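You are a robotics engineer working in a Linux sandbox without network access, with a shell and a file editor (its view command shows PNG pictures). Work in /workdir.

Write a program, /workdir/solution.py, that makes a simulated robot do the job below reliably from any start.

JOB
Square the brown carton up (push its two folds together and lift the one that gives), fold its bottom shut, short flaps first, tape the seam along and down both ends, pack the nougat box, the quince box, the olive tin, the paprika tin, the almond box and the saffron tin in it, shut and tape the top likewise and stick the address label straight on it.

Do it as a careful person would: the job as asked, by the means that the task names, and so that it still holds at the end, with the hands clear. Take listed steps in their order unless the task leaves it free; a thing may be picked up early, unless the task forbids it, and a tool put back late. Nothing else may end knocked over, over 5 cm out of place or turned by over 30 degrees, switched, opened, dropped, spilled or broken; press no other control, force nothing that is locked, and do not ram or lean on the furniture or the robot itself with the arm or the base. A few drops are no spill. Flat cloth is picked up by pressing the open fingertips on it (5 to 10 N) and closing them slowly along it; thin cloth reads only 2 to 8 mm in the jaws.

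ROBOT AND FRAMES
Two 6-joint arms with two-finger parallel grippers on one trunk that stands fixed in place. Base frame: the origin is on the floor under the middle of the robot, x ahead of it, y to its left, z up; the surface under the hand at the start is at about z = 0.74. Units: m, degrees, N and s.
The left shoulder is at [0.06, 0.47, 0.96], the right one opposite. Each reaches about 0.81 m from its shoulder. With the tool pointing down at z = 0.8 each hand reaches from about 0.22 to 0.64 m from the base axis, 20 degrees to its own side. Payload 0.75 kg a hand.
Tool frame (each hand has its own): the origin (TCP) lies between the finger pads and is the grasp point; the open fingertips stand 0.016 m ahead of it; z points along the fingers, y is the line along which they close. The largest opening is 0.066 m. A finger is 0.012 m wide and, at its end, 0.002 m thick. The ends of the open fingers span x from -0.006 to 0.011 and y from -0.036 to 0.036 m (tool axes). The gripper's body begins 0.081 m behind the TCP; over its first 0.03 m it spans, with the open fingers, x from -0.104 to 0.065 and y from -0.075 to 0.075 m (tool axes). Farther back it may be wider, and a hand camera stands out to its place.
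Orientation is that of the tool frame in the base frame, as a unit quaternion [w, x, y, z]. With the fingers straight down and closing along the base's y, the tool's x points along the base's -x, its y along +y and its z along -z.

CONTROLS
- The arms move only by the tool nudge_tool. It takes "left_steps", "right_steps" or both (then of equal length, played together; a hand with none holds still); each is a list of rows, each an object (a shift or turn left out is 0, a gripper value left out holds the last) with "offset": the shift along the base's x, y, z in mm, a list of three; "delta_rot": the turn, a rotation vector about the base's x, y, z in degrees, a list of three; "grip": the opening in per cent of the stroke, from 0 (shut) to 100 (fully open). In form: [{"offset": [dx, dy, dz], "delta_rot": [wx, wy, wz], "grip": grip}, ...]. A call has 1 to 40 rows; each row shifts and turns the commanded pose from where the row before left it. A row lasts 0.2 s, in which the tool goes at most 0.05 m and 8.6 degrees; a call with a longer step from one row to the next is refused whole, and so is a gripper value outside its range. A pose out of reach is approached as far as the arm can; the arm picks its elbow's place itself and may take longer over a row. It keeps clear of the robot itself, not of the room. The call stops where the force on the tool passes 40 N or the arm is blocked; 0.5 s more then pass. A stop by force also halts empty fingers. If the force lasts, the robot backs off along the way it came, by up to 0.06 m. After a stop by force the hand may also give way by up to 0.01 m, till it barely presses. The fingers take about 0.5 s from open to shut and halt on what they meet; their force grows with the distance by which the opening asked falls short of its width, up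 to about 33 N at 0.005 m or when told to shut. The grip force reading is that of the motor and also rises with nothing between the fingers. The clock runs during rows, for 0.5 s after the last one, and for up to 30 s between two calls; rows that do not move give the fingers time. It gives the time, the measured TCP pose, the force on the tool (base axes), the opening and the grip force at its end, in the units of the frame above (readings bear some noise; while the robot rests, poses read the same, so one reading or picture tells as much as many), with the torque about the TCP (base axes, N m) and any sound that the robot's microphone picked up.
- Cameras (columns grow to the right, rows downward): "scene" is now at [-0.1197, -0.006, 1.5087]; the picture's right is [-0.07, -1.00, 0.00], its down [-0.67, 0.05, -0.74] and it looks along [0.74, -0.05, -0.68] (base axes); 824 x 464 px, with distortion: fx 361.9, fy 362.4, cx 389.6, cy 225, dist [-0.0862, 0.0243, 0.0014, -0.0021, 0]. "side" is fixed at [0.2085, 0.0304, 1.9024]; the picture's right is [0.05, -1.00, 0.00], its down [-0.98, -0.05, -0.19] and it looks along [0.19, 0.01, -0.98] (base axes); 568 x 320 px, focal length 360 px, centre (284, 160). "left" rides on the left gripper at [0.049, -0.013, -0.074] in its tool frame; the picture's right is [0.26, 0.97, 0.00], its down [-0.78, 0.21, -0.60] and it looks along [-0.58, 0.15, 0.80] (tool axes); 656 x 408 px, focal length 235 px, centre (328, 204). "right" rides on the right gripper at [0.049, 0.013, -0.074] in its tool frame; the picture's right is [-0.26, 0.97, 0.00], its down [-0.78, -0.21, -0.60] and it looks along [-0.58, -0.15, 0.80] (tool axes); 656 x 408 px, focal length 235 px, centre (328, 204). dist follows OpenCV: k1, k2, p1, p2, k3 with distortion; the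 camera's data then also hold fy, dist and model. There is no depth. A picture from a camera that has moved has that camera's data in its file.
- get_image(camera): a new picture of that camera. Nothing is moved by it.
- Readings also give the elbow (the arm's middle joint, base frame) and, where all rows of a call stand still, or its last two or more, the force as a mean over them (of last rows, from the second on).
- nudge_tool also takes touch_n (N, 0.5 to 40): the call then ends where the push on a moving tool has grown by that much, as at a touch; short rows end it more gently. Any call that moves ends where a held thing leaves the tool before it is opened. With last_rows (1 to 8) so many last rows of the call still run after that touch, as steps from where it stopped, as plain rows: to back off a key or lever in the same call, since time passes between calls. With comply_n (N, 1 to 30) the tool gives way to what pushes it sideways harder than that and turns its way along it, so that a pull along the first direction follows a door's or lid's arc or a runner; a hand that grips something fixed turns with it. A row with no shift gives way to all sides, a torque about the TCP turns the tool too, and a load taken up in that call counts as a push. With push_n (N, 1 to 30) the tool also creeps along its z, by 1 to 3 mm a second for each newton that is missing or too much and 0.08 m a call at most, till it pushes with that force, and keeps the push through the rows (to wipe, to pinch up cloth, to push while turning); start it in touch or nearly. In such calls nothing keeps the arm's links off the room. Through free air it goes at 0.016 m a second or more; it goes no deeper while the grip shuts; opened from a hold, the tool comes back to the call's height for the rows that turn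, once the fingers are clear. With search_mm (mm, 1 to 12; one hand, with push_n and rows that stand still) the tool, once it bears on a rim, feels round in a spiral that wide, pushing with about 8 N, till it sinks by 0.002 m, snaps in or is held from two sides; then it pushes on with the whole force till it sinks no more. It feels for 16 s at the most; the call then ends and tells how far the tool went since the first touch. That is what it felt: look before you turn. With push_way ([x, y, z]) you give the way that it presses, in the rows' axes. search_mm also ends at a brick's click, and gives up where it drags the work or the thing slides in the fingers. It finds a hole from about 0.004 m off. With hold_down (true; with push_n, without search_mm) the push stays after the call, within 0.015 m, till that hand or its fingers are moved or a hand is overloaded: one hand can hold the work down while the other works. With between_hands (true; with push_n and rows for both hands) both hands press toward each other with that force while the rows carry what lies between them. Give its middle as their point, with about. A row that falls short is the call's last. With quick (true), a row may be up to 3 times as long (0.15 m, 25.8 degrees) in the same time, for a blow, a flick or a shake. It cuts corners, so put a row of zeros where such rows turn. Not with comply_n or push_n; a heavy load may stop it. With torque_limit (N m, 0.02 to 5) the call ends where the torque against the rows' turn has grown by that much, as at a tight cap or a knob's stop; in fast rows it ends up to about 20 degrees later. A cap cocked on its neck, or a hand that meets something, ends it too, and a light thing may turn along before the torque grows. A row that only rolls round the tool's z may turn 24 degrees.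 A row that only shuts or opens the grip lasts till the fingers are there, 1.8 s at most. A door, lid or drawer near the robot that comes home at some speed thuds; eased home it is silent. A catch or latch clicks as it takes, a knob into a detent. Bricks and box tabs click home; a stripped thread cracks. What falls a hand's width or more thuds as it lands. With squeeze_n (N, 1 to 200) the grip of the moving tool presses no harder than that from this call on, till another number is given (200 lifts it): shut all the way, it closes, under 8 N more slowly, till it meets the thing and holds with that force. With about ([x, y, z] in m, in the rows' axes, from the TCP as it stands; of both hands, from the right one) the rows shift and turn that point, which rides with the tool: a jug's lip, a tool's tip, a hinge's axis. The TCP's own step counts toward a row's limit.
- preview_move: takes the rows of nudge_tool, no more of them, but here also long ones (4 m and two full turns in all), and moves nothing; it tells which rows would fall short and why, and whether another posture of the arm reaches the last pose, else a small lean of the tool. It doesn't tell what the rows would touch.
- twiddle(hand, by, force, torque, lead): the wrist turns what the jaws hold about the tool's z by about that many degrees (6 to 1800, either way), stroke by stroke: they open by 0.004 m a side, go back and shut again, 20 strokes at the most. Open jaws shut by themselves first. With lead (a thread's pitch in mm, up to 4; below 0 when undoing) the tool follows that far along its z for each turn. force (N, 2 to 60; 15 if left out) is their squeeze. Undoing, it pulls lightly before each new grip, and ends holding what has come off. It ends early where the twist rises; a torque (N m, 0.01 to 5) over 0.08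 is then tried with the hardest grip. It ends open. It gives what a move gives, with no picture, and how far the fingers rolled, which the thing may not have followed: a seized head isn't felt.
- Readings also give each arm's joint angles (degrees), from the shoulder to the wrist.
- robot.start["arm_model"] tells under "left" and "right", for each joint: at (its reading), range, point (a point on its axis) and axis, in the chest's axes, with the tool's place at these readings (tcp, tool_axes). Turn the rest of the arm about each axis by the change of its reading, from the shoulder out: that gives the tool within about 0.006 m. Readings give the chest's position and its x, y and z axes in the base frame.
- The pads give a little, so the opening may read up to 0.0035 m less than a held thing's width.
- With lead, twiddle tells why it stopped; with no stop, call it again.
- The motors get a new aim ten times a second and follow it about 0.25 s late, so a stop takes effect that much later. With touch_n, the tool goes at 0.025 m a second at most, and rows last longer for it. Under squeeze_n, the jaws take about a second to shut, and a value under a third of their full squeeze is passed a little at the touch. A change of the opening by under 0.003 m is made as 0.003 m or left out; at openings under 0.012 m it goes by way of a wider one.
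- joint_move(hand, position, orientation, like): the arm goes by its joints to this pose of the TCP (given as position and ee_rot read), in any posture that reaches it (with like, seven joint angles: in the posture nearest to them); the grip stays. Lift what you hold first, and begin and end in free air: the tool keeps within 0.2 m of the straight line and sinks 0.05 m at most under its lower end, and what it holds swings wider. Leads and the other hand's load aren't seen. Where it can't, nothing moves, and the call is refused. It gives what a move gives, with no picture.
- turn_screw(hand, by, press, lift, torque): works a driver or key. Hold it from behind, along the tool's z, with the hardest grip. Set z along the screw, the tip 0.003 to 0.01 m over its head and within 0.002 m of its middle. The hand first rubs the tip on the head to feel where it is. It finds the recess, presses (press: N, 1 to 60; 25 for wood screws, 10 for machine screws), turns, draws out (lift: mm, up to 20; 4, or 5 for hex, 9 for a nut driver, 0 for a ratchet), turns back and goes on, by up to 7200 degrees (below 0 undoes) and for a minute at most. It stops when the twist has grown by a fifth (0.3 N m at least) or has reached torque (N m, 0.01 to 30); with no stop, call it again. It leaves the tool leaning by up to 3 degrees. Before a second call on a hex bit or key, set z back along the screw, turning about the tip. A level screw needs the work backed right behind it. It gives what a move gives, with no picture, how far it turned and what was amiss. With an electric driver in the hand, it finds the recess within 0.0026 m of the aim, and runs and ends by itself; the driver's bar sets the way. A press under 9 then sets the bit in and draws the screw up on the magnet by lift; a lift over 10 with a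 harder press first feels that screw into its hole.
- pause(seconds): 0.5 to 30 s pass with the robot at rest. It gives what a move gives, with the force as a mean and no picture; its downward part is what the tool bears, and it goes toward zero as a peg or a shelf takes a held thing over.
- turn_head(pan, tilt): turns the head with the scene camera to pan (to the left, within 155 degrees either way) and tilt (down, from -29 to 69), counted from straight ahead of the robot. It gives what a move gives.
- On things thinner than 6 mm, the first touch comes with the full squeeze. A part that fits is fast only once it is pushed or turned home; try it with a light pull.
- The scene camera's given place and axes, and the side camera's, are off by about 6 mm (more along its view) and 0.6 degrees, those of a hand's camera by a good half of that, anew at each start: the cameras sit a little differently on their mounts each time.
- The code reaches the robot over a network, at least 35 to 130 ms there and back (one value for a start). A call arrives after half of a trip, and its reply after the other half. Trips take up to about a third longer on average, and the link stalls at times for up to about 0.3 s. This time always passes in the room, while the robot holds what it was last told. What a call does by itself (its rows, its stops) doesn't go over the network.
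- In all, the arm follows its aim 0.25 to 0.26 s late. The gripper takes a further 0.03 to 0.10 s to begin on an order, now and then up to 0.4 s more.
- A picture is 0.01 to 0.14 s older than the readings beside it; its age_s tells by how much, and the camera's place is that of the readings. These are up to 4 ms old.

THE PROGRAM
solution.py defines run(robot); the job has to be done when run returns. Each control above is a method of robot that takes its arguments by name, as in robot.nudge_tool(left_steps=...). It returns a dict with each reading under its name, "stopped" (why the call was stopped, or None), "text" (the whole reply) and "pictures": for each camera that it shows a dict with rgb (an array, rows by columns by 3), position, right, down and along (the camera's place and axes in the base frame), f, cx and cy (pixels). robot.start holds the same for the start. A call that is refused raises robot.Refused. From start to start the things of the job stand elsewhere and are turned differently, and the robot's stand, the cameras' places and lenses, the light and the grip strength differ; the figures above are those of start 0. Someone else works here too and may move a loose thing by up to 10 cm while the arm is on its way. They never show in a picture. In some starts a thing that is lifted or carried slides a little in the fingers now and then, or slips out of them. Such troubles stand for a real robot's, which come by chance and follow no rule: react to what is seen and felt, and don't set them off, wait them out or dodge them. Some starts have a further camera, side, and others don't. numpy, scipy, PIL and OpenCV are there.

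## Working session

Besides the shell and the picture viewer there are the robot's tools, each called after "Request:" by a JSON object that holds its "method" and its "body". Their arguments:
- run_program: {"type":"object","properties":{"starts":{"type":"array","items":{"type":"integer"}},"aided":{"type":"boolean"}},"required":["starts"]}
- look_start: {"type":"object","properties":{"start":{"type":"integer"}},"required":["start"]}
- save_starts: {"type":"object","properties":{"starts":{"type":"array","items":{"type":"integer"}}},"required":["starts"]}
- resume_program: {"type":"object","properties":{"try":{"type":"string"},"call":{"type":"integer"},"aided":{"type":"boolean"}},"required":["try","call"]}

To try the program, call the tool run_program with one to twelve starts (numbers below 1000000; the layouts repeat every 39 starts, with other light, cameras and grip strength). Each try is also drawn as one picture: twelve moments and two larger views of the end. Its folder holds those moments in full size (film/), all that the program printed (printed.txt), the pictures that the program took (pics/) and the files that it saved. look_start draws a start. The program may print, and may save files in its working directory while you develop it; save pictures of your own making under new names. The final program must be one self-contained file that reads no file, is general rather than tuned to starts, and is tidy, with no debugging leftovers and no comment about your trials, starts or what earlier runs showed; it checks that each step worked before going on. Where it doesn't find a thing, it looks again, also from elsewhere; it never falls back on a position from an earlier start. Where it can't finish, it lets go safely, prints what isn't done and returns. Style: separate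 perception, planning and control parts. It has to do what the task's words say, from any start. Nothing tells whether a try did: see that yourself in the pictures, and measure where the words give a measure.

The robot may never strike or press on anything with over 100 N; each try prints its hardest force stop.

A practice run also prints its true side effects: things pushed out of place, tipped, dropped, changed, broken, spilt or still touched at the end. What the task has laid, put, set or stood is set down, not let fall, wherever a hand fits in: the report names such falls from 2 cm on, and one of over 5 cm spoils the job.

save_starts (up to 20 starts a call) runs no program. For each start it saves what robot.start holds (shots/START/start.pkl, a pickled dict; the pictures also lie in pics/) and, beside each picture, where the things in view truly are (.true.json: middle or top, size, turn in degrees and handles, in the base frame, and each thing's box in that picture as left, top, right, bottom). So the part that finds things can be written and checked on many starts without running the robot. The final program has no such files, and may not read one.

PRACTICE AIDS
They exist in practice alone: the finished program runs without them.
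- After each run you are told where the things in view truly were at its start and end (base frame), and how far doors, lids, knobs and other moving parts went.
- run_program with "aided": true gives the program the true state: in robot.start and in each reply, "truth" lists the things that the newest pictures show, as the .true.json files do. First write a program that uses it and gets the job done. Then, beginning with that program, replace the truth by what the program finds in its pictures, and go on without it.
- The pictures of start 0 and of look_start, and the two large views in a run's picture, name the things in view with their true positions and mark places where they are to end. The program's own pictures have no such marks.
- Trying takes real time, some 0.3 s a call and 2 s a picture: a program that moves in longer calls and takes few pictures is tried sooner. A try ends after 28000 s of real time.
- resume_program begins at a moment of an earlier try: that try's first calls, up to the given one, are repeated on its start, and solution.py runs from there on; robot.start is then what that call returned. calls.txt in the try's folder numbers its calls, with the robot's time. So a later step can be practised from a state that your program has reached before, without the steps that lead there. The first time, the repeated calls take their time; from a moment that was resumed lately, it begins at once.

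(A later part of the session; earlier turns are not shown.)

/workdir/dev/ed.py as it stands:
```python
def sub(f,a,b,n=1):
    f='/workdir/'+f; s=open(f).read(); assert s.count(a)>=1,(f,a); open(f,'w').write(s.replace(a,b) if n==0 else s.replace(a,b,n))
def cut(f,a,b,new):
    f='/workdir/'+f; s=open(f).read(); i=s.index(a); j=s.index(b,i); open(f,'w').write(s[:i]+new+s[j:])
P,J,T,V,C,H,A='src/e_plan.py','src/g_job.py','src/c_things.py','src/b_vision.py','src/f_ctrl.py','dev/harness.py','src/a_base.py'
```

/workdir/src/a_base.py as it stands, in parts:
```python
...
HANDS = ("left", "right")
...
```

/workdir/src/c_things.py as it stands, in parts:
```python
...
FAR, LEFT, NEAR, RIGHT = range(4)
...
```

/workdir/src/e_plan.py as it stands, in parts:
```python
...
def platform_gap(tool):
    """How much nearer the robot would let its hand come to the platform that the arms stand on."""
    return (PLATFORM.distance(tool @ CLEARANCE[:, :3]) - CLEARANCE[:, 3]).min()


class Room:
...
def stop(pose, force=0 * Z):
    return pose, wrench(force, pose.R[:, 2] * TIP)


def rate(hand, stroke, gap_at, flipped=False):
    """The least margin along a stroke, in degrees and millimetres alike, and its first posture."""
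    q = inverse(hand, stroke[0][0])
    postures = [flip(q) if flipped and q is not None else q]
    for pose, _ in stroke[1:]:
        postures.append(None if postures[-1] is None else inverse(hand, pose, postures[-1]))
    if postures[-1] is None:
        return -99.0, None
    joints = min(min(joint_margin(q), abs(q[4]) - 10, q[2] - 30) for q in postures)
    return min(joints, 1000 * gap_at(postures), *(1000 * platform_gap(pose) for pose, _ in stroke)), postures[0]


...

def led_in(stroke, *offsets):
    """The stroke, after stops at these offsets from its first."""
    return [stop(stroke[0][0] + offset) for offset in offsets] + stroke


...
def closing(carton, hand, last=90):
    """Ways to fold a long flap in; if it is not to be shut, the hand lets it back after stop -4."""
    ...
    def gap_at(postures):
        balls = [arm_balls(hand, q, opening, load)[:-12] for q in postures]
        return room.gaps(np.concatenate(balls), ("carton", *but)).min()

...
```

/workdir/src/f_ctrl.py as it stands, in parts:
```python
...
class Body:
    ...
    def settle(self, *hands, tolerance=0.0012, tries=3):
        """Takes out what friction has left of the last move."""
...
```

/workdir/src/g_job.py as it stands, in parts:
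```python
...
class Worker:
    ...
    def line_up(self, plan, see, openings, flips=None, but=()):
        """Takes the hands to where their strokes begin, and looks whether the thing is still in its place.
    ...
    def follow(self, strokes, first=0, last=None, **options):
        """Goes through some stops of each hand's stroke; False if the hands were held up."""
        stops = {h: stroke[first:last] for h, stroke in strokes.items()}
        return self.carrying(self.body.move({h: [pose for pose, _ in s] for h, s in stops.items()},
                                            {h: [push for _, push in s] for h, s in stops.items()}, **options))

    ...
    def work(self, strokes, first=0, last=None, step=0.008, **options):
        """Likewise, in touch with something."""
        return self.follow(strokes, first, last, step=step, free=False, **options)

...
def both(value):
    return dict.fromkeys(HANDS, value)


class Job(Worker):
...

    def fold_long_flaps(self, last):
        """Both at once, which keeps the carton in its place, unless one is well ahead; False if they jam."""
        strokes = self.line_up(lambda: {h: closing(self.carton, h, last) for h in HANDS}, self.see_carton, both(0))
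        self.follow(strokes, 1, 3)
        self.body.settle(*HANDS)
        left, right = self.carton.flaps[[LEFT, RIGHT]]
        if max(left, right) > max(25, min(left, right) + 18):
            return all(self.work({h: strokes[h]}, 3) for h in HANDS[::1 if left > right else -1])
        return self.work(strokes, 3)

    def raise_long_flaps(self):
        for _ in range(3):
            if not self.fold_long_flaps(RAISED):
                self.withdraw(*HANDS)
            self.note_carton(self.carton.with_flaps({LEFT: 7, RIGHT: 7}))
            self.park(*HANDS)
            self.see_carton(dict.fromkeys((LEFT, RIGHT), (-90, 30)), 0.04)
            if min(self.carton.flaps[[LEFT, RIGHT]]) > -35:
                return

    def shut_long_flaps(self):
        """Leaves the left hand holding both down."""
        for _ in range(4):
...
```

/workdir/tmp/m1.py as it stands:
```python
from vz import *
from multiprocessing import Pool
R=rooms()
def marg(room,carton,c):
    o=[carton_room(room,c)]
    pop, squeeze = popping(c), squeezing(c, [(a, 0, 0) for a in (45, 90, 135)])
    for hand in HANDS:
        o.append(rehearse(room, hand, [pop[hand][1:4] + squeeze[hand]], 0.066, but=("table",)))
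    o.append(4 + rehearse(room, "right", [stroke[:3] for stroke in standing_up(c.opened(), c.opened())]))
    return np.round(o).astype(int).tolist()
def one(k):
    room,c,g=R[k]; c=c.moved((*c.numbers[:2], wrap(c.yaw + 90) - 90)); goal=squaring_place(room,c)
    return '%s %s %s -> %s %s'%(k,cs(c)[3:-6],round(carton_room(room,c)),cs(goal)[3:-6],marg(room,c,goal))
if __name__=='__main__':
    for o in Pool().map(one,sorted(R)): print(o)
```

```bash
cd /workdir && cat src/f_ctrl.py
```

```text
# ======================================================================================
# Control: soft arms with friction, aimed so that they come to rest where wanted
# ======================================================================================

FRICTION_BAND = vec(0.27, 0.28, 0.33, 0.17, 0.17, 0.39)
COMPLIANCE = vec(0.8, 0.26, 0.27, 1.0, 0.45, 3.0)  # degrees per N m
ROWS_PER_CALL = 40
WRIST_BEND = 12
NO_PUSH = np.zeros(6)


class Arm:
    """What is known of one arm: its readings, their zero errors, and what it was last told."""

    def __init__(self, hand, reply):
        self.hand = hand
        self.zero = np.zeros(6)
        self.read(reply)
        self.resync()

    def read(self, reply):
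        h = self.hand
        coarse = np.delete(np.array(reply[h + "_joint angles"], float), 2)
        fine = inverse(h, told_tool(h, reply), coarse)
        self.q = fine if fine is not None and np.abs(fine - coarse).max() < 0.15 else coarse
        self.force = np.array(reply[h + "_ft_force"], float)
        self.torque = np.array(reply[h + "_ft_torque"], float)
        self.opening = reply[h + "_gripper_width"]

    def resync(self):
        """Takes the arm's present place for the one that is wanted."""
        self.wanted = self.q.copy()
        self.way = np.zeros(6)
        self.aim = self.q - self.sag(self.q)
        self.push, self.extra = NO_PUSH, np.zeros(6)
        self.doubt = 1.0

    @property
    def pose(self):
        return forward(self.hand, self.q + self.zero)

    @property
    def goal(self):
        return forward(self.hand, self.wanted + self.zero)

    @property
    def shortfall(self):
        return self.goal.p - self.pose.p

    @property
    def twist(self):
        """The torque about the tool's z, which has little friction in it."""
        return self.torque @ self.pose.R[:, 2]

    @property
    def blocked(self):
        """Whether the tool feels more than friction explains."""
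        return norm(self.force + self.push[:3]) > 11

    def sag(self, q):
        """How far the arm's weight bends each joint."""
        tool, elbow, wrist, axes = arm_chain(self.hand, q)
        middle = wrist + 0.1 * tool.R[:, 2]
        shoulder = SHOULDER[self.hand]

        def lever(joint, origin, point):
            return cross(axes[joint], point - origin)[2]

        return -vec(0, 1.9 * lever(1, shoulder, elbow) + 1.7 * lever(1, shoulder, middle),
                    2.0 * lever(2, elbow, middle), 5.3 * lever(3, wrist, middle), 3.0 * lever(4, wrist, middle), 0)

    def give(self, q, push):
        """How far each joint yields while the tool exerts this force and torque."""
        tool, elbow, wrist, axes = arm_chain(self.hand, q)
        origins = (SHOULDER[self.hand], SHOULDER[self.hand], elbow, wrist, wrist, wrist)
        return COMPLIANCE * [axis @ (cross(tool.p - o, push[:3]) + push[3:]) for axis, o in zip(axes, origins)]

    def joints_along(self, poses):
        path, q = [], self.wanted + self.zero
        for pose in poses:
            q = inverse(self.hand, pose, q)
            if joint_margin(q) < -2:
                raise Failure(f"the {self.hand} arm does not reach {pose.p.round(3)}")
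            path.append(q - self.zero)
        return path

    def row_to(self, q):
        """The row that brings the joints to q, ahead of them by their friction, sag and load."""
        q = np.clip(q, JOINT_RANGE[:, 0] + 1, JOINT_RANGE[:, 1] - 1)
        sag = self.sag(q)
        self.way = np.clip(self.way + (q - self.wanted) / 0.1, -1, 1)
        aim = q - sag + self.way * (FRICTION_BAND + 0.45 * np.abs(sag)) + self.give(q, self.push) + self.extra
        aim = np.clip(aim, JOINT_RANGE[:, 0] - 1, JOINT_RANGE[:, 1] + 1)
        old, new = forward(self.hand, self.aim), forward(self.hand, aim)
        self.wanted, self.aim = q, aim
        return {"offset": ((new.p - old.p) * 1000).tolist(), "delta_rot": to_rotvec(new.R @ old.R.T).tolist()}

    def learn(self, gain):
        """In free air, what is left between wanted and read tells where the aim truly is."""
        if self.blocked:
            return
        self.aim = self.aim + max(gain, self.doubt) * np.clip(self.q - self.wanted, -3, 3)
        self.doubt *= 0.5


class Body:
    """Moves both arms through true poses."""

    def __init__(self, robot):
        self.robot = robot
        self.arms = {h: Arm(h, robot.start) for h in HANDS}
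        self.left, self.right = self.arms["left"], self.arms["right"]
        self.reply = robot.start

    def take(self, reply):
        self.reply = reply
        for arm in self.arms.values():
            arm.read(reply)
        return reply

    def send(self, rows, **options):
        """Plays rows; False if a force or an obstacle stopped them."""
        count = len(next(iter(rows.values())))
        for first in range(0, count, ROWS_PER_CALL):
            steps = {h + "_steps": r[first:first + ROWS_PER_CALL] for h, r in rows.items()}
            reply = self.take(self.robot.nudge_tool(**steps, **options))
            if reply["stopped"]:
                break
        return self.followed(reply, rows)

    def move(self, paths, push=None, step=0.032, turn=6.0, **options):
        """paths: for each hand a pose or a list of poses, passed in step with the other hand's.

        push: for each hand what the tool is to exert there (likewise one or a list); else it stays.
        """
        def listed(item):
            return item if isinstance(item, list) else [item]

        stops = {h: listed(p) for h, p in paths.items()}
        pushes = {h: [np.r_[f, 0, 0, 0][:6] for f in listed((push or {}).get(h, self.arms[h].push))] for h in paths}
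        last = {h: (self.arms[h].goal, self.arms[h].push) for h in paths}
        poses, loads = {h: [] for h in paths}, {h: [] for h in paths}
        for i in range(max(map(len, [*stops.values(), *pushes.values()]))):
            ahead = {h: (stops[h][min(i, len(stops[h]) - 1)], pushes[h][min(i, len(pushes[h]) - 1)]) for h in paths}
            gaps = np.array([(*last[h][0].gap(ahead[h][0]), norm(ahead[h][1] - last[h][1])) for h in paths])
            count = max(1, int(np.ceil((gaps / (step, turn, 4.0)).max() - 1e-6)))
            for h, part in itertools.product(paths, np.arange(1, count + 1) / count):
                poses[h].append(last[h][0].towards(ahead[h][0], part))
                loads[h].append(last[h][1] + (ahead[h][1] - last[h][1]) * part)
            last = ahead
        return self.play({h: self.arms[h].joints_along(poses[h]) for h in paths}, loads, **options)

    def play(self, joints, loads=None, grip=None, free=True, rest=0, **options):
        """free: the move ends in free air, so that what contact added to the aim is dropped."""
        rows = {h: [] for h in joints}
        for h, path in joints.items():
            arm = self.arms[h]
            for i, q in enumerate(path):
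                arm.push = loads[h][i] if loads else arm.push
                arm.extra = arm.extra * (1 - free / min(3 - min(i, 2), len(path) - i))
                rows[h].append(arm.row_to(q))
            rows[h] += [{} for _ in range(rest)]
        rows = within_limits(rows)
        for h, opening in (grip or {}).items():
            rows[h][0]["grip"] = float(np.clip(opening / 0.066 * 100, 0, 100))
        done = self.send(rows, **options)
        if done and free:
            for h in joints:
                self.arms[h].learn(0.35)
        return done

    def insist(self, *hands, gain=1.0, limit=2.0):
        """Against something springy: leads the aim further by what the joints still lack."""
        for h in hands:
            arm = self.arms[h]
            arm.extra = arm.extra + gain * np.clip(arm.wanted - arm.q, -limit, limit)
        return self.play({h: [self.arms[h].wanted] for h in hands}, free=False)

    def travel(self, routes, **options):
        """Goes by the joints through a list of true joint angles for each hand."""
        paths = {}
        for h, stops in routes.items():
            arm, paths[h] = self.arms[h], []
            start = arm.wanted
            for end in np.array(stops) - arm.zero:
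                if start[4] * end[4] < 0:
                    middle = start + (end - start) * np.clip(start[4] / (start[4] - end[4]), 0.3, 0.7)
                    middle[4] = np.sign(start[4]) * WRIST_BEND
                    if not (self.play({h: paths[h] + joint_path(h, start, middle)}) and self.bend_over(h)):
                        return False
                    start, paths[h] = arm.wanted, []
                start, paths[h] = end, paths[h] + joint_path(h, start, end)
        count = max(map(len, paths.values()))
        return self.play({h: path + path[-1:] * (count - len(path)) for h, path in paths.items()}, **options)

    def bend_over(self, hand):
        """Bends the wrist through straight to its other side, which rows cannot be trusted to do."""
        arm = self.arms[hand]
        arm.row_to(arm.wanted * vec(1, 1, 1, 1, -1, 1))
        aim = forward(hand, arm.aim)
        try:
            reply = self.robot.joint_move(hand=hand, position=aim.p.tolist(), like=np.insert(arm.aim, 2, 0).tolist(),
                                          orientation=np.roll(Rotation.from_matrix(aim.R).as_quat(), 1).tolist())
        except self.robot.Refused:
            arm.resync()
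            return False
        return self.followed(self.take(reply), [hand])

    def followed(self, reply, hands):
        """Whether the arms did as told; if not, they go on from where they are."""
        astray = any(abs(self.arms[h].q[3] - self.arms[h].wanted[3]) > 60 for h in hands)
        if not (astray or reply["stopped"] or any("out of reach" in key for key in reply)):
            return True
        for h, arm in self.arms.items():
            arm.doubt = 1.0
            if h in hands:
                arm.resync()
            elif norm(arm.force) < norm(arm.force + arm.push[:3]) - 3:  # the stop has taken this hand's push away too
                arm.aim = arm.q.copy()
                self.play({h: [arm.wanted]}, free=False)
        return False

    def settle(self, *hands, tolerance=0.0012, tries=3):
        """Takes out what friction has left of the last move."""
        for _ in range(tries):
            rows = {}
            for h in hands:
                arm = self.arms[h]
                if norm(arm.shortfall) > tolerance and not arm.blocked:
                    miss = arm.wanted - arm.q
                    arm.way = np.where(np.abs(miss) > 0.08, np.sign(miss), arm.way)
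                    rows[h] = [arm.row_to(arm.wanted)]
            if not rows or not self.send(within_limits(rows)):
                return
            for h in rows:
                self.arms[h].learn(0.7)

    def grip(self, hand, opening, **options):
        self.send({hand: [{"grip": float(np.clip(opening / 0.066 * 100, 0, 100))}]}, **options)
        return self.arms[hand].opening


def within_limits(rows):
    """Splits rows that are longer than the robot allows."""
    out = {h: [] for h in rows}
    for together in zip(*rows.values()):
        size = max(max(norm(r.get("offset", 0)) / 49, norm(r.get("delta_rot", 0)) / 8.4) for r in together)
        parts = max(1, int(np.ceil(size)))
        for h, row in zip(rows, together):
            out[h] += [{key: [x / parts for x in value] for key, value in row.items()} for _ in range(parts)]
    return out
```

```bash
cd /workdir && cat dev/harness.py; cat dev/lg.sh; cat dev/extra.py; cat tmp/h3.py
```

```text
# ---------------------------------------------------------------- development harness
import builtins, pickle, time, glob, copy, traceback, sys, os
np.set_printoptions(precision=1, suppress=True, linewidth=200)
def log(*a):
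    with open('log.txt','a') as f: builtins.print(*a,file=f)
def mm(v): return (np.asarray(v)*1000).round().astype(int).tolist()
def _panels(th,fl):
    e=vec(cosd(th),0,sind(th)); n=vec(-sind(th),0,cosd(th)); A=vec(-.105,0,.0035); B=vec(.105,0,.0035)
    W={'front':((A+B)/2-Z*.002,Z,.049),'back':((A+B)/2+e*.14+Z*.002,-Z,.049),'left':(A+e*.07+n*.002,-n,.045),'right':(B+e*.07-n*.002,n,.045)}; o={}
    for k,(c,inw,h) in W.items():
        o['brown carton' if k=='front' else f'brown carton {k} wall']=c
        for s,nm in ((-1,'bottom'),(1,'top')):
            nm=f'brown carton {k} {nm} flap'; a=fl.get(nm,0); o[nm]=c+s*Y*h+.035*(s*Y*cosd(a)+inw*sind(a))
    return o
_TH=[0]
def true_carton(T,like,off=0*Z):
    fl={n:t['now'] for n,t in T.items() if 'flap' in n}
    ths=[t['now'] if 'back' not in n else 180-t['now'] for n,t in T.items() if n.endswith('wall')]; th=_TH[0]=ths[0] if ths else _TH[0] or (180-like.corner if like.stance==UPRIGHT else like.corner); P=_panels(th,fl)
    ns=[n for n in P if n in T]
    if len(ns)<3 and like.stance==UPRIGHT and 'brown carton' in T and 'brown carton inside' in T and abs(T['brown carton']['centre'][2]-.79)<.004:
        f=vec(*T['brown carton']['centre']); d=unit((T['brown carton inside']['top']-f)*(1,1,0)); y=T['brown carton']['yaw']; w=cross(Z,heading(y)); y+=180*(w@d<0)
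        c=Carton(*(f+cross(Z,heading(y))*.072+off)[:2],y,180-th if ths else like.corner,UPRIGHT,[fl.get(f'brown carton {k} top flap',np.nan) for k in ('right','back','left','front')]).facing(like.yaw)
        c.seen=~np.isnan(c.flaps); c.flaps=np.where(c.seen,c.flaps,like.flaps); c.odd=False; return c
    if len(ns)<3: return None
    A=np.array([P[n] for n in ns]); B=np.array([T[n]['centre'] for n in ns]); R=Rotation.align_vectors(B-B.mean(0),A-A.mean(0))[0].as_matrix(); K=Pose(B.mean(0)-R@A.mean(0),R)
    m=K@(vec(0,0,.0035)+.07*vec(cosd(th),0,sind(th)))+off; yaw=atan2d(R[1,0],R[0,0])
    if abs(R[2,1])<.7: c=Carton(*m[:2],like.yaw+wrap(yaw-like.yaw),th,LYING,like.flaps*0); c.odd=abs(R[2,2])<.99; return c
    up=R[2,1]>0; end='top' if up else 'bottom'; order=('right','front','left','back') if up else ('right','back','left','front')
    c=Carton(*m[:2],yaw,180-th if up else th,UPRIGHT if up else ON_FLAPS,[fl.get(f'brown carton {k} {end} flap',np.nan) for k in order]).facing(like.yaw)
    c.seen=~np.isnan(c.flaps); c.flaps=np.where(c.seen,c.flaps,like.flaps); c.odd=abs(R[2,1])<.995 or abs(m[2]-c.middle[2])>.004; return c
def true_gun(t,off=0*Z):
    from scipy.optimize import least_squares
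    c=np.array(t['centre'])+off; d=np.array(t['handles'][0])+off-c; way=unit(d*(1,1,0)); p=atan2d(d[2],norm(d[:2]))+10.7
    nose,up=-way*cosd(p)-Z*sind(p),Z*cosd(p)-way*sind(p); R0=np.column_stack([nose,up,cross(nose,up)]) if t['tilt']>45 else rot_z(t['yaw'])
    def f(w):
        R=from_rotvec(w)@R0; return np.r_[(R@vec(-.093,-.0175,0)-d)/.0006,(np.degrees(np.arccos(np.clip(R[2,2],-1,1)))-t['tilt'])/.3,wrap(atan2d(R[1,0],R[0,0])-t['yaw'])/.3]
    R=from_rotvec(least_squares(f,np.zeros(3)+.01).x)@R0; return Pose(c-R@GUN_CENTRE,R)
def gs(g,c): d=g.p-c.top; return 'al %d sd %d up %d p %.0f roll %.0f yaw %.0f'%(*mm([-d@c.u,d@c.w,d[2]]),atan2d(-g.R[2,0],g.R[2,1]),np.degrees(np.arcsin(g.R[2,2])),np.degrees(np.arcsin(-g.R[:,2]@c.u)))
def grip_error(g,tool): e=(tool@GUN_GRIP.inverse()).inverse()@g; return 'shift %s turn %s'%(mm(e@GUN_GRIP.p-GUN_GRIP.p),to_rotvec(e.R).round())
def cs(c): return '%s %s y%.0f c%.1f %s'%(c.stance[:2],mm(c.middle[:2]),c.yaw,c.corner,c.flaps.round().astype(int).tolist() if c.stance!=LYING else '')+(' ODD' if getattr(c,'odd',0) else '')
def _flat(o):
    if isinstance(o,(Pose,Box,Carton,Arm,Room,Eyes)): return ('@',type(o).__name__,_flat(o.__dict__))
    if isinstance(o,dict): return {k:_flat(v) for k,v in o.items()}
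    if isinstance(o,list): return [_flat(v) for v in o]
    return copy.deepcopy(o)
def _unflat(o):
    if isinstance(o,tuple) and o and isinstance(o[0],str) and o[0]=='@': x=object.__new__(globals()[o[1]]); x.__dict__.update(_unflat(o[2])); return x
    if isinstance(o,dict): return {k:_unflat(v) for k,v in o.items()}
    if isinstance(o,list): return [_unflat(v) for v in o]
    return o
class Spy:
    def __init__(s,robot): s.r=robot; s.start=robot.start; s.Refused=robot.Refused; s.T={}; s.n=0; s.t=robot.start.get('time_s',0)
    def __getattr__(s,name):
        def call(**k):
            r=getattr(s.r,name)(**k); s.n+=1; s.t=r.get('time_s',s.t); s.last=r
            if name=='get_image': s.T={t['name']:t for t in r.get('truth') or []}
            odd=[k[:60] for k in r if 'reach' in k]
            if r.get('stopped') or odd or r.get('sound'): log('  !%d t%d'%(s.n,s.t),sys._getframe(1).f_code.co_name,(r.get('stopped') or '')[:75],*odd,r.get('sound') or '',r.get('left_ft_force'),r.get('right_ft_force'))
            return r
        return call
class DevJob(Job):
    def __init__(s,robot):
        if 'left_position' not in robot.start: robot.start=robot.pause(seconds=.5)
        spy=Spy(robot); s.V=[]; s.snaps={}; s.off=0*Z; s.done=0
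        if RESUME:
            C=[(_unflat(pickle.load(open(f'/workdir/runs/{r}/snaps.pkl','rb'))[n]),n) for r,n in (RESUME if isinstance(RESUME,list) else [RESUME])]; s.robot=spy; s.body=Body(spy)
            snap,spy.n=min(C,key=lambda c:abs(c[0].get('t',0)-spy.t)*.1*('t' in c[0])+sum(norm(c[0]['arms'][h].q-s.body.arms[h].q) for h in HANDS)); s.taken=dict.fromkeys(HANDS); s.piles=dict(EMPTY); s.__dict__.update(snap); s.room.gun_home=snap.get('gun_home') or s.room.gun_home; s.gun_found=snap.get('gun_found') or s.room.gun_home
            s.body.arms=s.arms; s.body.left,s.body.right=s.arms['left'],s.arms['right']; s.body.take(robot.start)
        else: Job.__init__(s,spy)
    def snap(s,name):
        s.t=s.robot.t
        s.snaps[s.robot.n]=_flat({k:v for k,v in s.__dict__.items() if k not in('robot','body','V','W','snaps','overview','taken')}); log('== %s call %d t%d'%(name,s.robot.n,s.robot.t))
    def look(s,name='scene',hiding=HANDS):
        v=Job.look(s,name,hiding); s.seen=s.robot.T; s.W=getattr(s,'W',[])[-3:]+[v]
        s.V.append(dict(name=name,n=s.robot.n,by=[sys._getframe(i).f_code.co_name for i in range(1,5)],pic=dict(v.picture,rgb=cv2.imencode('.png',v.picture['rgb'])[1]),T=s.robot.T,off=s.off,
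            **_flat(dict(pose=v.pose,balls=np.concatenate([s.balls(h) for h in hiding]),tools={h:a.pose for h,a in s.arms.items()},carton=s.carton,gun=s.gun,label=s.label,goods=s.goods,grip=getattr(s,'grip',None)))))
        return v
    def say(s,*hs): log('  t%d'%s.robot.t,sys._getframe(2).f_code.co_name,*[f"{h[0]}:{mm(s.arms[h].pose.p)} sh{mm(s.arms[h].shortfall)} F{s.arms[h].force.round().astype(int).tolist()} w{s.arms[h].opening*1000:.1f}" for h in hs])
    def work(s,strokes,*a,**k):
        ok=Job.work(s,strokes,*a,**k)
        if getattr(s,'P',None) is not None: s.P.append(' '.join('%d/%d'%tuple(mm([(t-s.carton.middle)@s.carton.u,t[2]-TABLE])) for t in (s.arms[h].pose@vec(BACK_EDGE,0,TIP) for h in HANDS))+';')
        if VERBOSE>3: s.look(); c=true_carton(s.seen,s.carton,s.off); log('  now',s.robot.n,c and cs(c))
        if VERBOSE>2: s.say(*strokes)
        return ok
    def hold(s,t):
        Job.hold(s,t)
        if VERBOSE>1: s.say(*HANDS); s.look(); c=true_carton(s.seen,s.carton,s.off); log('  held',c and cs(c))
    def pop_open(s,h):
        s.P=[]; r=Job.pop_open(s,h)
        if r: c=true_carton(s.seen,s.carton,s.off); log("  POP FAILED",h,r,cs(s.carton),'->',c and cs(c),*s.P)
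        s.P=None; return r
    def overbend(s,t):
        if getattr(s,'P',None): c=true_carton(s.seen,s.carton,s.off); log("  POP",c and round(c.corner),*s.P[:-1])
        s.P=None; Job.overbend(s,t)
    def find_the_rest(s,view):
        t=[t for t in (true_carton(v['T'],s.carton) for v in s.V[-8:]) if t]; t=t and t[-1]
        if t: s.off=(s.carton.middle-t.middle)*(1,1,0); log('flat',cs(s.carton),'true',cs(t),'zero',s.eyes.zero('left'),s.eyes.zero('right'))
        Job.find_the_rest(s,view)
    def judge(s,old,what):
        t=true_carton(s.seen,s.carton.with_flaps(dict(enumerate(old.flaps))),s.off) if s.seen else None; c=s.carton
        if t is None: log('  %s %d ?'%(what,s.robot.n),cs(c)); return None
        bad=norm(t.middle-c.middle)>.005 or abs(t.yaw-c.yaw)>3 or abs(t.corner-c.corner)>3.5 or np.abs(t.flaps-c.flaps).max()>12
        if bad or VERBOSE or t.odd or norm(t.middle-old.middle)>.012: log('  %s %d'%(what,s.robot.n),cs(t),*(['!!VISION',cs(c)] if bad else ['d',mm((c.middle-t.middle)[:2]),'%.1f %.1f'%(c.yaw-t.yaw,c.corner-t.corner)]))
        if bad and TRUTH: s.note_carton(t); return norm(t.middle-old.middle)
    def see_carton(s,*a,**k):
        old=s.carton; t0=time.process_time()
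        try: r=Job.see_carton(s,*a,**k)
        except Failure:
            if not (TRUTH and s.seen): raise
            log('  !!LOST'); r=0
        s.V[-1]['args']=(a,k); r2=s.judge(old,sys._getframe(1).f_code.co_name)
        return r if r2 is None else r2
    def see_gun_in_hand(s,*a):
        try: Job.see_gun_in_hand(s,*a)
        finally:
            t=s.seen.get('green tape gun'); arm=s.arms['right']; g=arm.pose@s.grip.inverse(); t=t and true_gun(t,s.off)
            if VERBOSE>1 or t and norm(t.p-g.p)>.008 or sys.exc_info()[0]: log('   gun %d'%s.robot.n,gs(g,s.carton),'| true',t and gs(t,s.carton),t and grip_error(t,arm.pose),'w%.1f'%(arm.opening*1000),sys.exc_info()[1] or '')
    def roll(s,leg,lead=0,**k):
        Job.roll(s,leg,lead,**k)
        if leg=='onto the far end': s.L.append('%.0f:%.1f'%(lead*1000,(s.t6-s.arms['right'].twist)/(cross((s.arms['right'].pose@s.grip.inverse()).p-s.arms['right'].pose.p,-s.carton.u)@s.arms['right'].pose.R[:,2])))
        if leg=="up the far end": log('   far',*s.L,'w%.1f'%(s.arms['right'].opening*1000))
        if VERBOSE>1 and lead: log('   ',leg,'lead %.1f t6 %.2f'%(lead*1000,s.arms['right'].twist),gs(s.arms['right'].pose@s.grip.inverse(),s.carton))
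        if VERBOSE>2 and lead:
            s.look(); t=s.seen.get('green tape gun'); c=true_carton(s.seen,s.carton,s.off); log('      true',t and gs(true_gun(t,s.off),c or s.carton),c and cs(c))
    def press_on(s,*a):
        if VERBOSE>1: log('    free t6 %.2f'%s.arms['right'].twist)
        s.L=[]; s.t6=s.arms['right'].twist
        return Job.press_on(s,*a)
    def is_taped(s):
        n=len(s.V); r=Job.is_taped(s); c=s.carton; W=s.W[-(len(s.V)-n):]
        log('  taped',r,'lid %.2f near %.2f'%(tape_on_lid(c,W[0]),tape_on_end(c,W[0],NEAR)),'far %.2f'%tape_on_end(c,W[1],FAR) if len(W)>1 else ''); return r
    def find_dropped(s,n):
        r=Job.find_dropped(s,n); t=s.seen.get(n); b=s.goods[n]
        log('  dropped',s.robot.n,n,r,mm(2*b.half),mm(b.pose.p),'true',t and (mm(t['centre']+s.off),t['tilt'])); return r
    def see_which(s,*a): r=Job.see_which(s,*a); s.judge(a[0],'which'); return r
    def see_lying_carton(s): old=s.carton; Job.see_lying_carton(s); s.judge(old,'lying')
    def check(s,name,centre,yaw,period):
        t=getattr(s,'seen',{}).get(name)
        if not t: return None
        d=centre-t['centre']-s.off; a=wrap(yaw-t['yaw'],period); bad=norm(d[:2])>.007 or abs(a)>6
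        if s.done and (bad and (norm(d[:2])>.007 or t['tilt']<45) or VERBOSE) or norm(d[:2])>.02: log('  %s %d'%(name,s.robot.n),'!!VISION' if bad else '',mm(d),round(a),'tilt',t['tilt'])
        return (np.array(t['centre'])+s.off,yaw-a) if bad and TRUTH else None
    def note_gun(s,g):
        if sys._getframe(1).f_code.co_name!='put_gun_down':
            t=s.check('green tape gun',g@GUN_CENTRE,yaw_of(g),360)
            if t: g=lying_gun((*t[0][:2],t[1]))
        Job.note_gun(s,g)
    def note_feeder(s,p):
        t=s.check('address label',p[0].pose.p,yaw_of(p[0].pose)-90,180); Job.note_feeder(s,feeder_parts((*t[0][:2],t[1]+90)) if t else p)
    def note_goods(s,n,b):
        t=s.check(n,b.pose.p,yaw_of(b.pose),180); Job.note_goods(s,n,Box(Pose(t[0],rot_z(t[1])),b.half) if t else b)
def run(robot):
    job=DevJob(robot); t0=time.process_time()
    try:
        steps=job.steps()
        while job.done<min(len(steps),UNTIL):
            job.snap(steps[job.done][0]); steps[job.done][1](); job.done+=1
        job.snap('end')
    except Exception: log(traceback.format_exc(limit=-4).replace('^','').replace('~','')); job.let_go()
    finally:
        log('cpu %d'%(time.process_time()-t0)); pickle.dump(job.V,open('views.pkl','wb')); pickle.dump(job.snaps,open('snaps.pkl','wb'))
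#!/bin/bash
# compact logs: lg.sh 086
for d in /workdir/runs/$1*; do echo "## $(basename $d)"; grep -v "^ *$\|^Traceback\|^    [a-z(]\|^cpu" $d/log.txt | sed 's/File "solution.py", line [0-9]*, //; s/<run_path>.//; s/^== \([a-z]*\) .* call/=\1/; s/stopped in row//; s/the commanded pose.*measured one//' | awk '/^=/{printf "%s%s ", (p?"":""), $0; p=1; next} {if(p)print ""; p=0; print}END{print ""}' | cut -c1-${2:-170}; done
def _show(s,i,c0):
    s.look(); c=true_carton(s.seen,c0.with_flaps(dict.fromkeys(range(4),-99)),s.off)
    if c: log(i,cs(c),[mm(c.pose.inverse()@(s.arms[h].pose@vec(.0025,0,TIP))-Z*HEIGHT/2) for h in HANDS],[mm(s.arms[h].shortfall@c0.pose.R) for h in HANDS],(s.arms['right'].force@c0.pose.R).round())
def _sb(s):
    s.note_carton(Carton(.364,-.065,33,89.2,ON_FLAPS,(86,36,84,4))); s.see_carton()
    strokes = s.line_up(lambda: {h: closing(s.carton, h, 90) for h in HANDS}, s.see_carton, both(0))
    s.follow(strokes, 1, 3); s.body.settle(*HANDS); c0=s.carton
    for h in HANDS:
        for i in range(3,15,3): s.work({h:strokes[h]},i,i+3); _show(s,h[0]+str(i),c0)
    raise Failure('x')
DevJob.shut_bottom=_sb
from vz import *
import sys,glob,os
for d in sorted(sum((glob.glob('runs/%s_*'%r) for r in sys.argv[1:]),[])):
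    run=os.path.basename(d); V=views(run); out=[]
    for i,v in enumerate(V[:-1]):
        if 'fold_long_flaps' in v['by'] and 'fold_long_flaps' not in V[i+1]['by'] and v['carton'].stance==ON_FLAPS:
            t=true_carton(v['T'],v['carton'],v['off']); n=V[i+1]; e=true_carton(n['T'],n['carton'],n['off']); b=true_carton(V[i-2]['T'],V[i-2]['carton'],v['off']) 
            sk=[round(np.degrees(np.arcsin(v['tools'][h].R[:,2]@t.u/sind(45)))) for h in HANDS] if t else 0
            if t and e: out.append('%s y%d sk%s c%s>%.1f>%.1f f%d,%d d%s %+d %s'%(mm(t.middle[:2]),t.yaw,sk,b and round(b.corner,1),t.corner,e.corner,*t.flaps[[0,2]],mm([(e.middle-t.middle)@t.u,(e.middle-t.middle)@t.w]),e.yaw-t.yaw,'' if 'span_long_flaps' in n['by'] and e.flaps[3]>60 else 'JAM'))
    if out: print(run[-3:],' | '.join(out))
```

```bash
cd /workdir && dev/lg.sh 109 170 | grep -v "^flat\|taped True\|POP\| ? " | cut -c1-200 | head -80; cat runs/110_start170/log.txt | cut -c1-220 | tail -40
```

```text
## 109_start152
=finding 0 t0 
=squaring 77 t145 
  lying 109 ly [383, 112] y-99 c90.3  d [0, 0] 0.1 -0.1
=standing 109 t216 =folding 118 t238 =taping 260 t525 
  in run
  in tape
  in ready_gun
  in approach
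Failure: the right hand has no room to work

## 109_start158
=finding 0 t0 
=squaring 70 t157 
  lay_ready 111 ly [480, -30] y-91 c2.0  d [-1, 0] 0.1 1.3
  lying 156 ly [477, -53] y-71 c48.2  ODD !!VISION ly [484, -56] y-77 c24.2 
  lay_ready 163 ly [474, -61] y-91 c7.7  !!VISION ly [457, -58] y-91 c19.3 
  line_up 166 ly [474, -61] y-91 c7.7  d [-2, 0] 0.1 2.2
  lying 204 ly [470, -55] y-71 c48.8  ODD !!VISION ly [474, -58] y-78 c25.4 
  lying 215 ly [476, -71] y-79 c23.2  d [-2, 1] 0.0 2.9
  lying 226 ly [484, -121] y-78 c92.0  d [0, -1] -0.0 -0.2
=standing 226 t520 =folding 235 t542 =taping 375 t832 
   far 9:3.4 12:4.3 w22.6
=turning 446 t943 =packing 477 t1032 
  !520 t1117 send  left hand out of reach, approached as far as the arm can  [0.6, -0.8, -0.3] [0.1, 0.6, 0.4]
  dropped 545 olive tin True [66, 44, 30] [304, 215, 765] true ([307, 210, 765], 0)
=folding 605 t1270 =taping 650 t1389 
   far 9:3.4 13:3.7 15:3.7 w22.6
  pin 681 up [362, -39] y35 c90.4 [90, 90, 90, 41] !!VISION up [362, -39] y35 c90.1 [90, 91, 90, 89]
  !702 t1472 send  3 (right hand): the force on the tool passed its limit at 48  [1.4, -0.4, 0.2] [-0.1, 0.2, 1.8]
  !704 t1474 send  5 (right hand): the force on the tool passed its limit at 46  [0.7, -0.8, 0.1] [-2.8, 0.5, 2.8]
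  green tape gun 713 !!VISION [38, -28, -59] -9 tilt 29
  green tape gun 717 !!VISION [38, -28, -59] -9 tilt 29
  green tape gun 721 !!VISION [39, -28, -59] -9 tilt 29
  in tape
  in see_carton
  in see_carton
  in seek
Failure: the carton is not to be seen

## 109_start161
=finding 0 t0 
=squaring 47 t101 
  lying 78 ly [401, -40] y-108 c92.0  d [-1, 1] -0.5 -0.7
=standing 78 t170 =folding 87 t190 
  span_long_flaps 129 on [318, -8] y51 c87.2 [89, 70, 122, -2] !!VISION on [330, -17] y20 c90.9 [90, 90, 90, 90]
  which 133 on [318, -8] y51 c87.5 [87, 0, 83, -2] !!VISION on [316, -8] y51 c88.5 [87, 36, 86, 0]
  in shift
  in follow
                                        {h: [push for _, push in s] for h, s in stops.items()}, **options))
  in move
  in joints_along
Failure: the left arm does not reach [ 0.4 -0.   1. ]

## 109_start166
=finding 0 t0 
=squaring 46 t93 
  lay_ready 53 ly [373, -48] y-92 c2.0  d [0, -1] 0.4 0.8
  lying 105 ly [367, -29] y-90 c91.6  d [-3, -1] 0.7 -0.5
=standing 105 t210 =folding 114 t231 =taping 156 t328 
   far 9:3.1 13:3.7 15:4.2 w22.1
=turning 218 t428 =packing 249 t509 =folding 356 t708 =taping 428 t909 
   far 9:3.9 w22.4
=sticking 488 t1008 == end call 526 t1079 
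## 109_start167
=finding 0 t0 
=squaring 46 t97 
  lay_ready 53 ly [392, 5] y-97 c2.0  d [0, 0] -0.3 0.9
  lying 76 ly [386, 10] y-97 c92.0  d [-1, 0] -0.2 -0.2
=standing 76 t167 =folding 85 t188 =taping 156 t355 
   far 9:4.3 w21.9
=turning 220 t453 
=packing 250 t535 =folding 366 t748 
=taping 423 t896 
   far 9:3.3 13:4.1 w21.9
=sticking 486 t1000 == end call 531 t1074 
## 109_start168
=finding 0 t0 
=squaring 46 t97 
  lying 77 ly [419, 2] y-104 c90.6  d [0, 0] 0.6 -0.3
== folding the bottom shut call 85 t182
3 on [352, -62] y33 c89.6 [84, -1, 85, 0] [[-2, 85, 51], [0, -80, 54]] [[1, 1, 1], [-1, 1, -1]]
4 on [352, -61] y34 c89.6 [84, 1, 85, 2] [[-3, 76, 51], [-1, -74, 54]] [[2, 0, 2], [-2, 3, -1]]
5 on [352, -62] y33 c89.6 [84, 8, 85, 7] [[-4, 68, 51], [0, -69, 53]] [[1, 0, 2], [-2, 7, -1]]
6 on [353, -63] y34 c89.3 [84, 16, 85, 12] [[-4, 62, 49], [1, -65, 50]] [[2, -1, 2], [-3, 12, 0]]
7 on [352, -62] y34 c89.3 [84, 26, 85, 17] [[-4, 52, 46], [2, -61, 44]] [[2, -1, 2], [-4, 16, 3]]
8 on [352, -60] y34 c89.9 [85, 38, 85, 21] [[-5, 42, 40], [3, -60, 40]] [[1, -1, 4], [-6, 19, 1]]
9 on [351, -60] y34 c89.9 [86, 47, 86, 30] [[-5, 36, 35], [4, -54, 36]] [[2, -1, 4], [-6, 19, 1]]
10 on [352, -60] y34 c89.9 [87, 56, 87, 40] [[-5, 31, 30], [3, -48, 32]] [[1, -1, 3], [-6, 17, 0]]
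11 on [352, -61] y34 c89.9 [88, 64, 88, 49] [[-6, 28, 24], [4, -43, 28]] [[2, -1, 3], [-6, 16, -1]]
12 on [352, -61] y34 c89.9 [88, 73, 88, 61] [[-5, 24, 18], [4, -39, 23]] [[1, 0, 3], [-6, 15, -2]]
13 on [352, -61] y34 c89.9 [89, 82, 89, 73] [[-5, 21, 12], [4, -37, 17]] [[1, 0, 4], [-6, 15, -2]]
14 on [352, -60] y34 c89.9 [90, 89, 90, 85] [[-5, 19, 5], [3, -35, 11]] [[1, 0, 3], [-6, 14, -2]]
Traceback (most recent call last):
  File "solution.py", line 3063, in run
    job.snap(steps[job.done][0]); steps[job.done][1](); job.done+=1
                                  
  File "solution.py", line 2537, in shut_bottom
    self.shut_long_flaps()
    
  File "solution.py", line 2564, in shut_long_flaps
    if self.fold_long_flaps(90) and self.span_long_flaps():
       
  File "solution.py", line 3078, in _flf
    raise Failure('x')
<run_path>.Failure: x

cpu 5
```

```bash
cd /workdir && cat runs/111_start170/log.txt | cut -c1-200 | head -12; export PYTHONPATH=dev:tmp:$PYTHONPATH OMP_NUM_THREADS=1; python3 tmp/h3.py 107 109 2>&1 | cut -c1-330; grep -n "CARD =\|FLAP\b.*=\|LENGTH.*=" src/*.py | head
```

```text
== folding the bottom shut call 85 t379
l3 on [365, -68] y33 c89.2 [86, 38, 84, 4] [[-3, 40, 44], [1, -93, 53]] [[1, 1, -4], [-3, 1, 0]] [-4.  1. -1.]
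l6 on [365, -69] y33 c89.2 [87, 51, 86, 4] [[-3, 32, 35], [1, -93, 54]] [[0, 2, -4], [-3, 1, -1]] [-4.  1. -1.]
l9 on [365, -69] y33 c89.2 [88, 66, 88, 4] [[-3, 25, 25], [1, -93, 54]] [[-1, 3, -4], [-3, 1, -1]] [-5.  1. -0.]
l12 on [366, -69] y33 c89.2 [89, 81, 89, 4] [[-4, 21, 12], [1, -92, 54]] [[0, 4, -4], [-4, 1, -1]] [-3.  0. -0.]
r3 on [365, -69] y33 c89.2 [89, 83, 89, 13] [[-3, 21, 11], [-1, -64, 52]] [[0, 3, -3], [-1, 8, -1]] [ 4. -4. -1.]
r6 on [355, -52] y33 c89.1 [90, 90, 90, 13] [[-3, 3, 8], [0, -62, 37]] [[-1, 2, 0], [-2, 9, 3]] [ 1. -6.  3.]
r9 on [341, -31] y32 c88.9 [89, 78, 89, 6] ODD [[-3, -23, 6], [-4, -63, 19]] [[0, 2, 2], [3, -4, 7]] [ 1. -0.  2.]
r12 on [338, -27] y32 c88.9 [89, 74, 88, 6] ODD [[-1, -27, 6], [-3, -68, -1]] [[-1, 2, 3], [2, 3, 9]] [1. 0. 1.]
Traceback (most recent call last):
  File "solution.py", line 3063, in run
    job.snap(steps[job.done][0]); steps[job.done][1](); job.done+=1
130 [357, -60] y33 sk[12, 1] c89.2>89.2>89.0 f84,84 d[0, 2] +0 
133 [356, -45] y33 sk[12, 0] c91.0>90.7>89.8 f86,85 d[-1, -1] +1 
137 [355, -63] y33 sk[11, 0] c90.6>89.9>89.0 f85,85 d[0, 6] +0 
161 [352, -59] y33 sk[12, 0] c89.1>88.5>87.2 f86,78 d[2, -21] +3 JAM | [356, -60] y33 sk[12, 0] c90.1>89.8>87.2 f86,85 d[-5, 82] +22 JAM
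237 [351, -61] y32 sk[12, 0] c89.7>88.4>87.9 f85,85 d[-1, 2] +0  | [348, -58] y31 sk[12, 0] c87.9>87.9>87.8 f90,90 d[0, -2] +0 
152 [368, 2] y22 sk[-1, 0] c87.7>87.6>87.2 f84,86 d[-2, 0] +0 
158 [353, -60] y33 sk[12, 0] c89.3>89.2>89.6 f84,86 d[0, 1] +0 
161 [360, -61] y34 sk[11, 1] c89.2>89.3>87.2 f86,82 d[-5, 68] +17 JAM
166 [353, -59] y32 sk[13, -1] c89.9>89.8>88.7 f84,83 d[-1, 3] +2 
167 [351, -59] y33 sk[11, 1] c90.6>90.1>88.8 f84,83 d[0, 3] +1 
168 [351, -59] y31 sk[12, -1] c89.8>89.0>88.9 f83,85 d[0, 4] +0 
170 [353, -61] y33 sk[12, 0] c90.1>90.0>87.2 f85,83 d[-1, 73] +19 JAM | [364, -66] y32 sk[11, 1] c89.2>89.2>87.2 f86,84 d[-7, 64] +14 JAM | [363, -66] y32 sk[11, 1] c89.5>89.5>87.1 f86,86 d[-9, 69] +15 JAM | [362, -65] y32 sk[11, 1] c89.6>89.6>87.1 f87,86 d[-8, 68] +14 JAM
171 [366, -24] y28 sk[24, 0] c91.7>90.2>88.6 f83,86 d[-2, 3] +1 
173 [351, -62] y34 sk[11, 1] c91.7>90.1>90.1 f84,85 d[1, -2] +0 
174 [355, -57] y33 sk[11, 0] c89.7>89.6>89.1 f85,85 d[1, -3] +1 
175 [356, -62] y33 sk[12, 0] c89.8>89.6>89.1 f85,84 d[0, 4] +0 
177 [354, -61] y34 sk[11, 1] c89.3>89.1>89.4 f84,84 d[2, -2] +0 
src/a_base.py:126:UPPER_ARM, FOREARM, HAND_LENGTH, ELBOW_SKEW = 0.3058, 0.300, 0.1997, 11.28
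src/c_things.py:7:LENGTH, WIDTH, HEIGHT, CARD, FLAP = 0.21, 0.14, 0.096, 0.004, 0.071
src/c_things.py:33:            self.pose = Pose(vec(x, y, TABLE + HEIGHT / 2 + (FLAP if stance == ON_FLAPS else CARD / 2)), rot_z(yaw))
```

```bash
cd /workdir && export PYTHONPATH=dev:tmp:$PYTHONPATH OMP_NUM_THREADS=1 && cat > tmp/e.py <<'EOF'
from ed import *
sub(C,'''    def sag(self, q):''','''    @property
    def overload(self):
        """How many times harder than foreseen the tool pushes, going by how far the arm lags."""
        give = self.give(self.wanted, self.push)[:3]
        return 1 + (self.wanted - self.q)[:3] @ give / (give @ give + 0.05)

    def sag(self, q):''')
sub(P,'''def led_in(stroke, *offsets):''','''def harder(strokes, times):
    return {hand: [(pose, push * times) for pose, push in stroke] for hand, stroke in strokes.items()}


def led_in(stroke, *offsets):''')
cut(J,'''    def fold_long_flaps(self, last):''','''    def raise_long_flaps(self):''','''    def fold_long_flaps(self, last):
        """Both at once, which keeps the carton in its place, unless one is well ahead; False if they jam."""
        strokes = self.line_up(lambda: {h: closing(self.carton, h, last) for h in HANDS}, self.see_carton, both(0))
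        self.follow(strokes, 1, 3)
        self.body.settle(*HANDS)
        left, right = self.carton.flaps[[LEFT, RIGHT]]
        if max(left, right) < max(25, min(left, right) + 18):
            return self.keep_abreast(strokes)
        first, second = HANDS[::1 if left > right else -1]
        held = [stop(strokes[first][-1][0], -Z * 22)] * (last == 90)
        return self.work({first: strokes[first] + held}, 3) and self.keep_abreast({second: strokes[second]})

    def keep_abreast(self, strokes):
        """Folds flaps with as much force as their creases turn out to need, so that no hand lags."""
        times = 1
        for first, last in ((3, 6), (6, 8), (8, 10), (10, None)):
            if not self.work(harder(strokes, times), first, last):
                return False
            times = np.clip(times * self.arms[max(strokes)].overload, 1, 2.6)
        return True

''')
sub(P,'''    return min(joints, 1000 * gap_at(postures), *(1000 * platform_gap(pose) for pose, _ in stroke)), postures[0]''',
'''    joints -= 25 * (min(map(joint_margin, postures)) < -1.5)
    return min(joints, 1000 * gap_at(postures), *(1000 * platform_gap(pose) for pose, _ in stroke)), postures[0]''')
EOF
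python3 tmp/e.py; cat tmp/n4.py; cat tmp/m4.py; sed -n 120,212p src/a_base.py
```

```text
from vz import *
s=snap('107_start161',134); room=s['room']; c=views('107_start161')[-1]['carton']; c=c.moved((.305,.007,56,88)).with_flaps({1:35,3:-2})
for place,yaw in ((folding_place,-90),(taping_station,33)):
    cc=c.facing(yaw)
    for _ in range(4):
        goal=cc.moved(place(room,cc).numbers[:3])
        if cc.gap(goal)<.012: break
        h,st=sliding(room,cc,goal); print(cs(cc),h,cs(st)); cc=st
from m1 import *
def one(k):
    room,c,g=R[k]; o=[]
    for st in (ON_FLAPS,UPRIGHT):
        c=taping_station(room,Carton(.39,0,33,90,st,(85,0,85,0)))
        o.append([round(rate('right',taping(c,GUN_GRIP-X*GUN_SAG,*TAPING,lead=l),lambda P:1)[0]) for l in (0,.015)])
        o.append(np.round(list(taping_margins(room,c))).astype(int).tolist())
    return (o[0][1]<8 or o[2][1]<8 or min(o[1]+o[3])<4) and '%s %s'%(k,o)
if __name__=='__main__':
    for o in Pool().map(one,sorted(R)): o and print(o)

    def towards(self, other, part):
        turn = from_rotvec(to_rotvec(other.R @ self.R.T) * part)
        return Pose(self.p + (other.p - self.p) * part, turn @ self.R)


UPPER_ARM, FOREARM, HAND_LENGTH, ELBOW_SKEW = 0.3058, 0.300, 0.1997, 11.28
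SHOULDER = {"left": vec(0.06, 0.47, 0.96), "right": vec(0.06, -0.47, 0.96)}
MIRROR = {"left": -1, "right": 1}
JOINT_RANGE = np.array([[-175, 175], [-104, 70], [2, 178], [-175, 175], [-105, 126], [-175, 175]], float)
JOINT_SLACK = vec(0, 0, 0, 0, 0, 7)  # a roll that falls so far short does no harm
WRIST_TO_TOOL = np.array([[0, 0, 1], [0, 1, 0], [-1, 0, 0]], float)
TIP = 0.016
DOWN = frame(-Z, y=Y)


def arm_chain(hand, q):
    """The tool's pose, the elbow, the wrist and the six joint axes."""
    m = MIRROR[hand]
    R1 = rot_z(m * q[0])
    R2 = R1 @ rot_y(q[1] + ELBOW_SKEW - 90)
    R3 = R2 @ rot_y(q[2] - ELBOW_SKEW)
    R4 = R3 @ rot_x(m * q[3])
    R6 = R4 @ rot_y(q[4]) @ rot_x(m * q[5])
    elbow = SHOULDER[hand] + R2[:, 0] * UPPER_ARM
    wrist = elbow + R3[:, 0] * FOREARM
    axes = np.array([m * Z, R1[:, 1], R1[:, 1], m * R3[:, 0], R4[:, 1], m * R6[:, 0]])
    return Pose(wrist + R6[:, 0] * HAND_LENGTH, R6 @ WRIST_TO_TOOL), elbow, wrist, axes


def forward(hand, q):
    return arm_chain(hand, q)[0]


def inverse(hand, pose, near=None):
    """Joint angles for a pose (elbow up), continuing from `near`; None out of reach."""
    m = MIRROR[hand]
    d = pose.p - pose.R[:, 2] * HAND_LENGTH - SHOULDER[hand]
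    span = norm(d)
    if not 0.1 < span < UPPER_ARM + FOREARM - 1e-4:
        return None
    swing = atan2d(d[1], d[0])
    bend = np.degrees(np.arccos((span ** 2 - UPPER_ARM ** 2 - FOREARM ** 2) / (2 * UPPER_ARM * FOREARM)))
    rise = atan2d(d[2], np.hypot(d[0], d[1])) + atan2d(FOREARM * sind(bend), UPPER_ARM + FOREARM * cosd(bend))
    M = (rot_z(swing) @ rot_y(bend - rise)).T @ pose.R @ WRIST_TO_TOOL.T
    q = vec(m * swing, 90 - rise - ELBOW_SKEW, bend + ELBOW_SKEW, m * atan2d(M[1, 0], -M[2, 0]),
            np.degrees(np.arccos(np.clip(M[0, 0], -1, 1))), m * atan2d(M[0, 1], M[0, 2]))
    if near is None:
        return q
    flipped = q * vec(1, 1, 1, 1, -1, 1) + vec(0, 0, 0, 180, 0, 180)
    return min((near + wrap(c - near) for c in (q, flipped)), key=lambda c: norm(c - near))


def flip(q):
    """The wrist's other posture for the same pose."""
    return wrap(q * vec(1, 1, 1, 1, -1, 1) + vec(0, 0, 0, 180, 0, 180))


def joint_path(hand, start, end):
    """Even steps by the joints."""
    marks = [forward(hand, start + (end - start) * k / 4) for k in range(5)]
    longest = max(max(np.array(m.gap(n)) / (0.036, 6.5)) for m, n in zip(marks, marks[1:]))
    count = int(np.ceil(max(4 * longest, np.abs(end - start).max() / 9, 1e-6)))
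    return [start + (end - start) * (k + 1) / count for k in range(count)]


def joint_margin(q):
    if q is None:
        return -99.0
    return float((np.minimum(q - JOINT_RANGE[:, 0], JOINT_RANGE[:, 1] - q) + JOINT_SLACK).min())


def at_tips(point, R, ahead=TIP):
    """The tool's pose that has the middle between the fingertips at this point."""
    return Pose(point - R[:, 2] * ahead, R)


@functools.cache
def hand_balls(opening):
    """The hand as balls (x, y, z, radius) in the tool's axes."""
    fingers = [(0.0025, side * (opening / 2 + 0.7 * r - 0.004), z, r) for side in (-1, 1)
               for z, r in zip(np.linspace(0.009, -0.066, 8), np.linspace(0.008, 0.023, 8))]
    rail = [(0, y, -0.1, 0.027) for y in (-0.055, -0.025, 0.025, 0.055)]
    cameras = [(-0.078, 0, -0.105, 0.032), (-0.04, 0, -0.12, 0.022), (0.048, 0, -0.095, 0.021)]
    return np.array(fingers + rail + cameras + [(0, 0, -0.135, 0.038), (0, 0, -0.175, 0.036)])


def arm_balls(hand, q, opening, load=None):
    """The hand, the balls of its load if any, and the arm's links."""
    tool, elbow, wrist, _ = arm_chain(hand, q)
    balls = hand_balls(round(opening, 3)) if load is None else np.r_[hand_balls(round(opening, 3)), load]
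    links = np.r_[np.linspace(wrist, elbow, 8), np.linspace(elbow, SHOULDER[hand], 7)[1:]]
    return np.r_[np.c_[tool @ balls[:, :3], balls[:, 3]], np.c_[links, np.full(len(links), 0.045)]]
```

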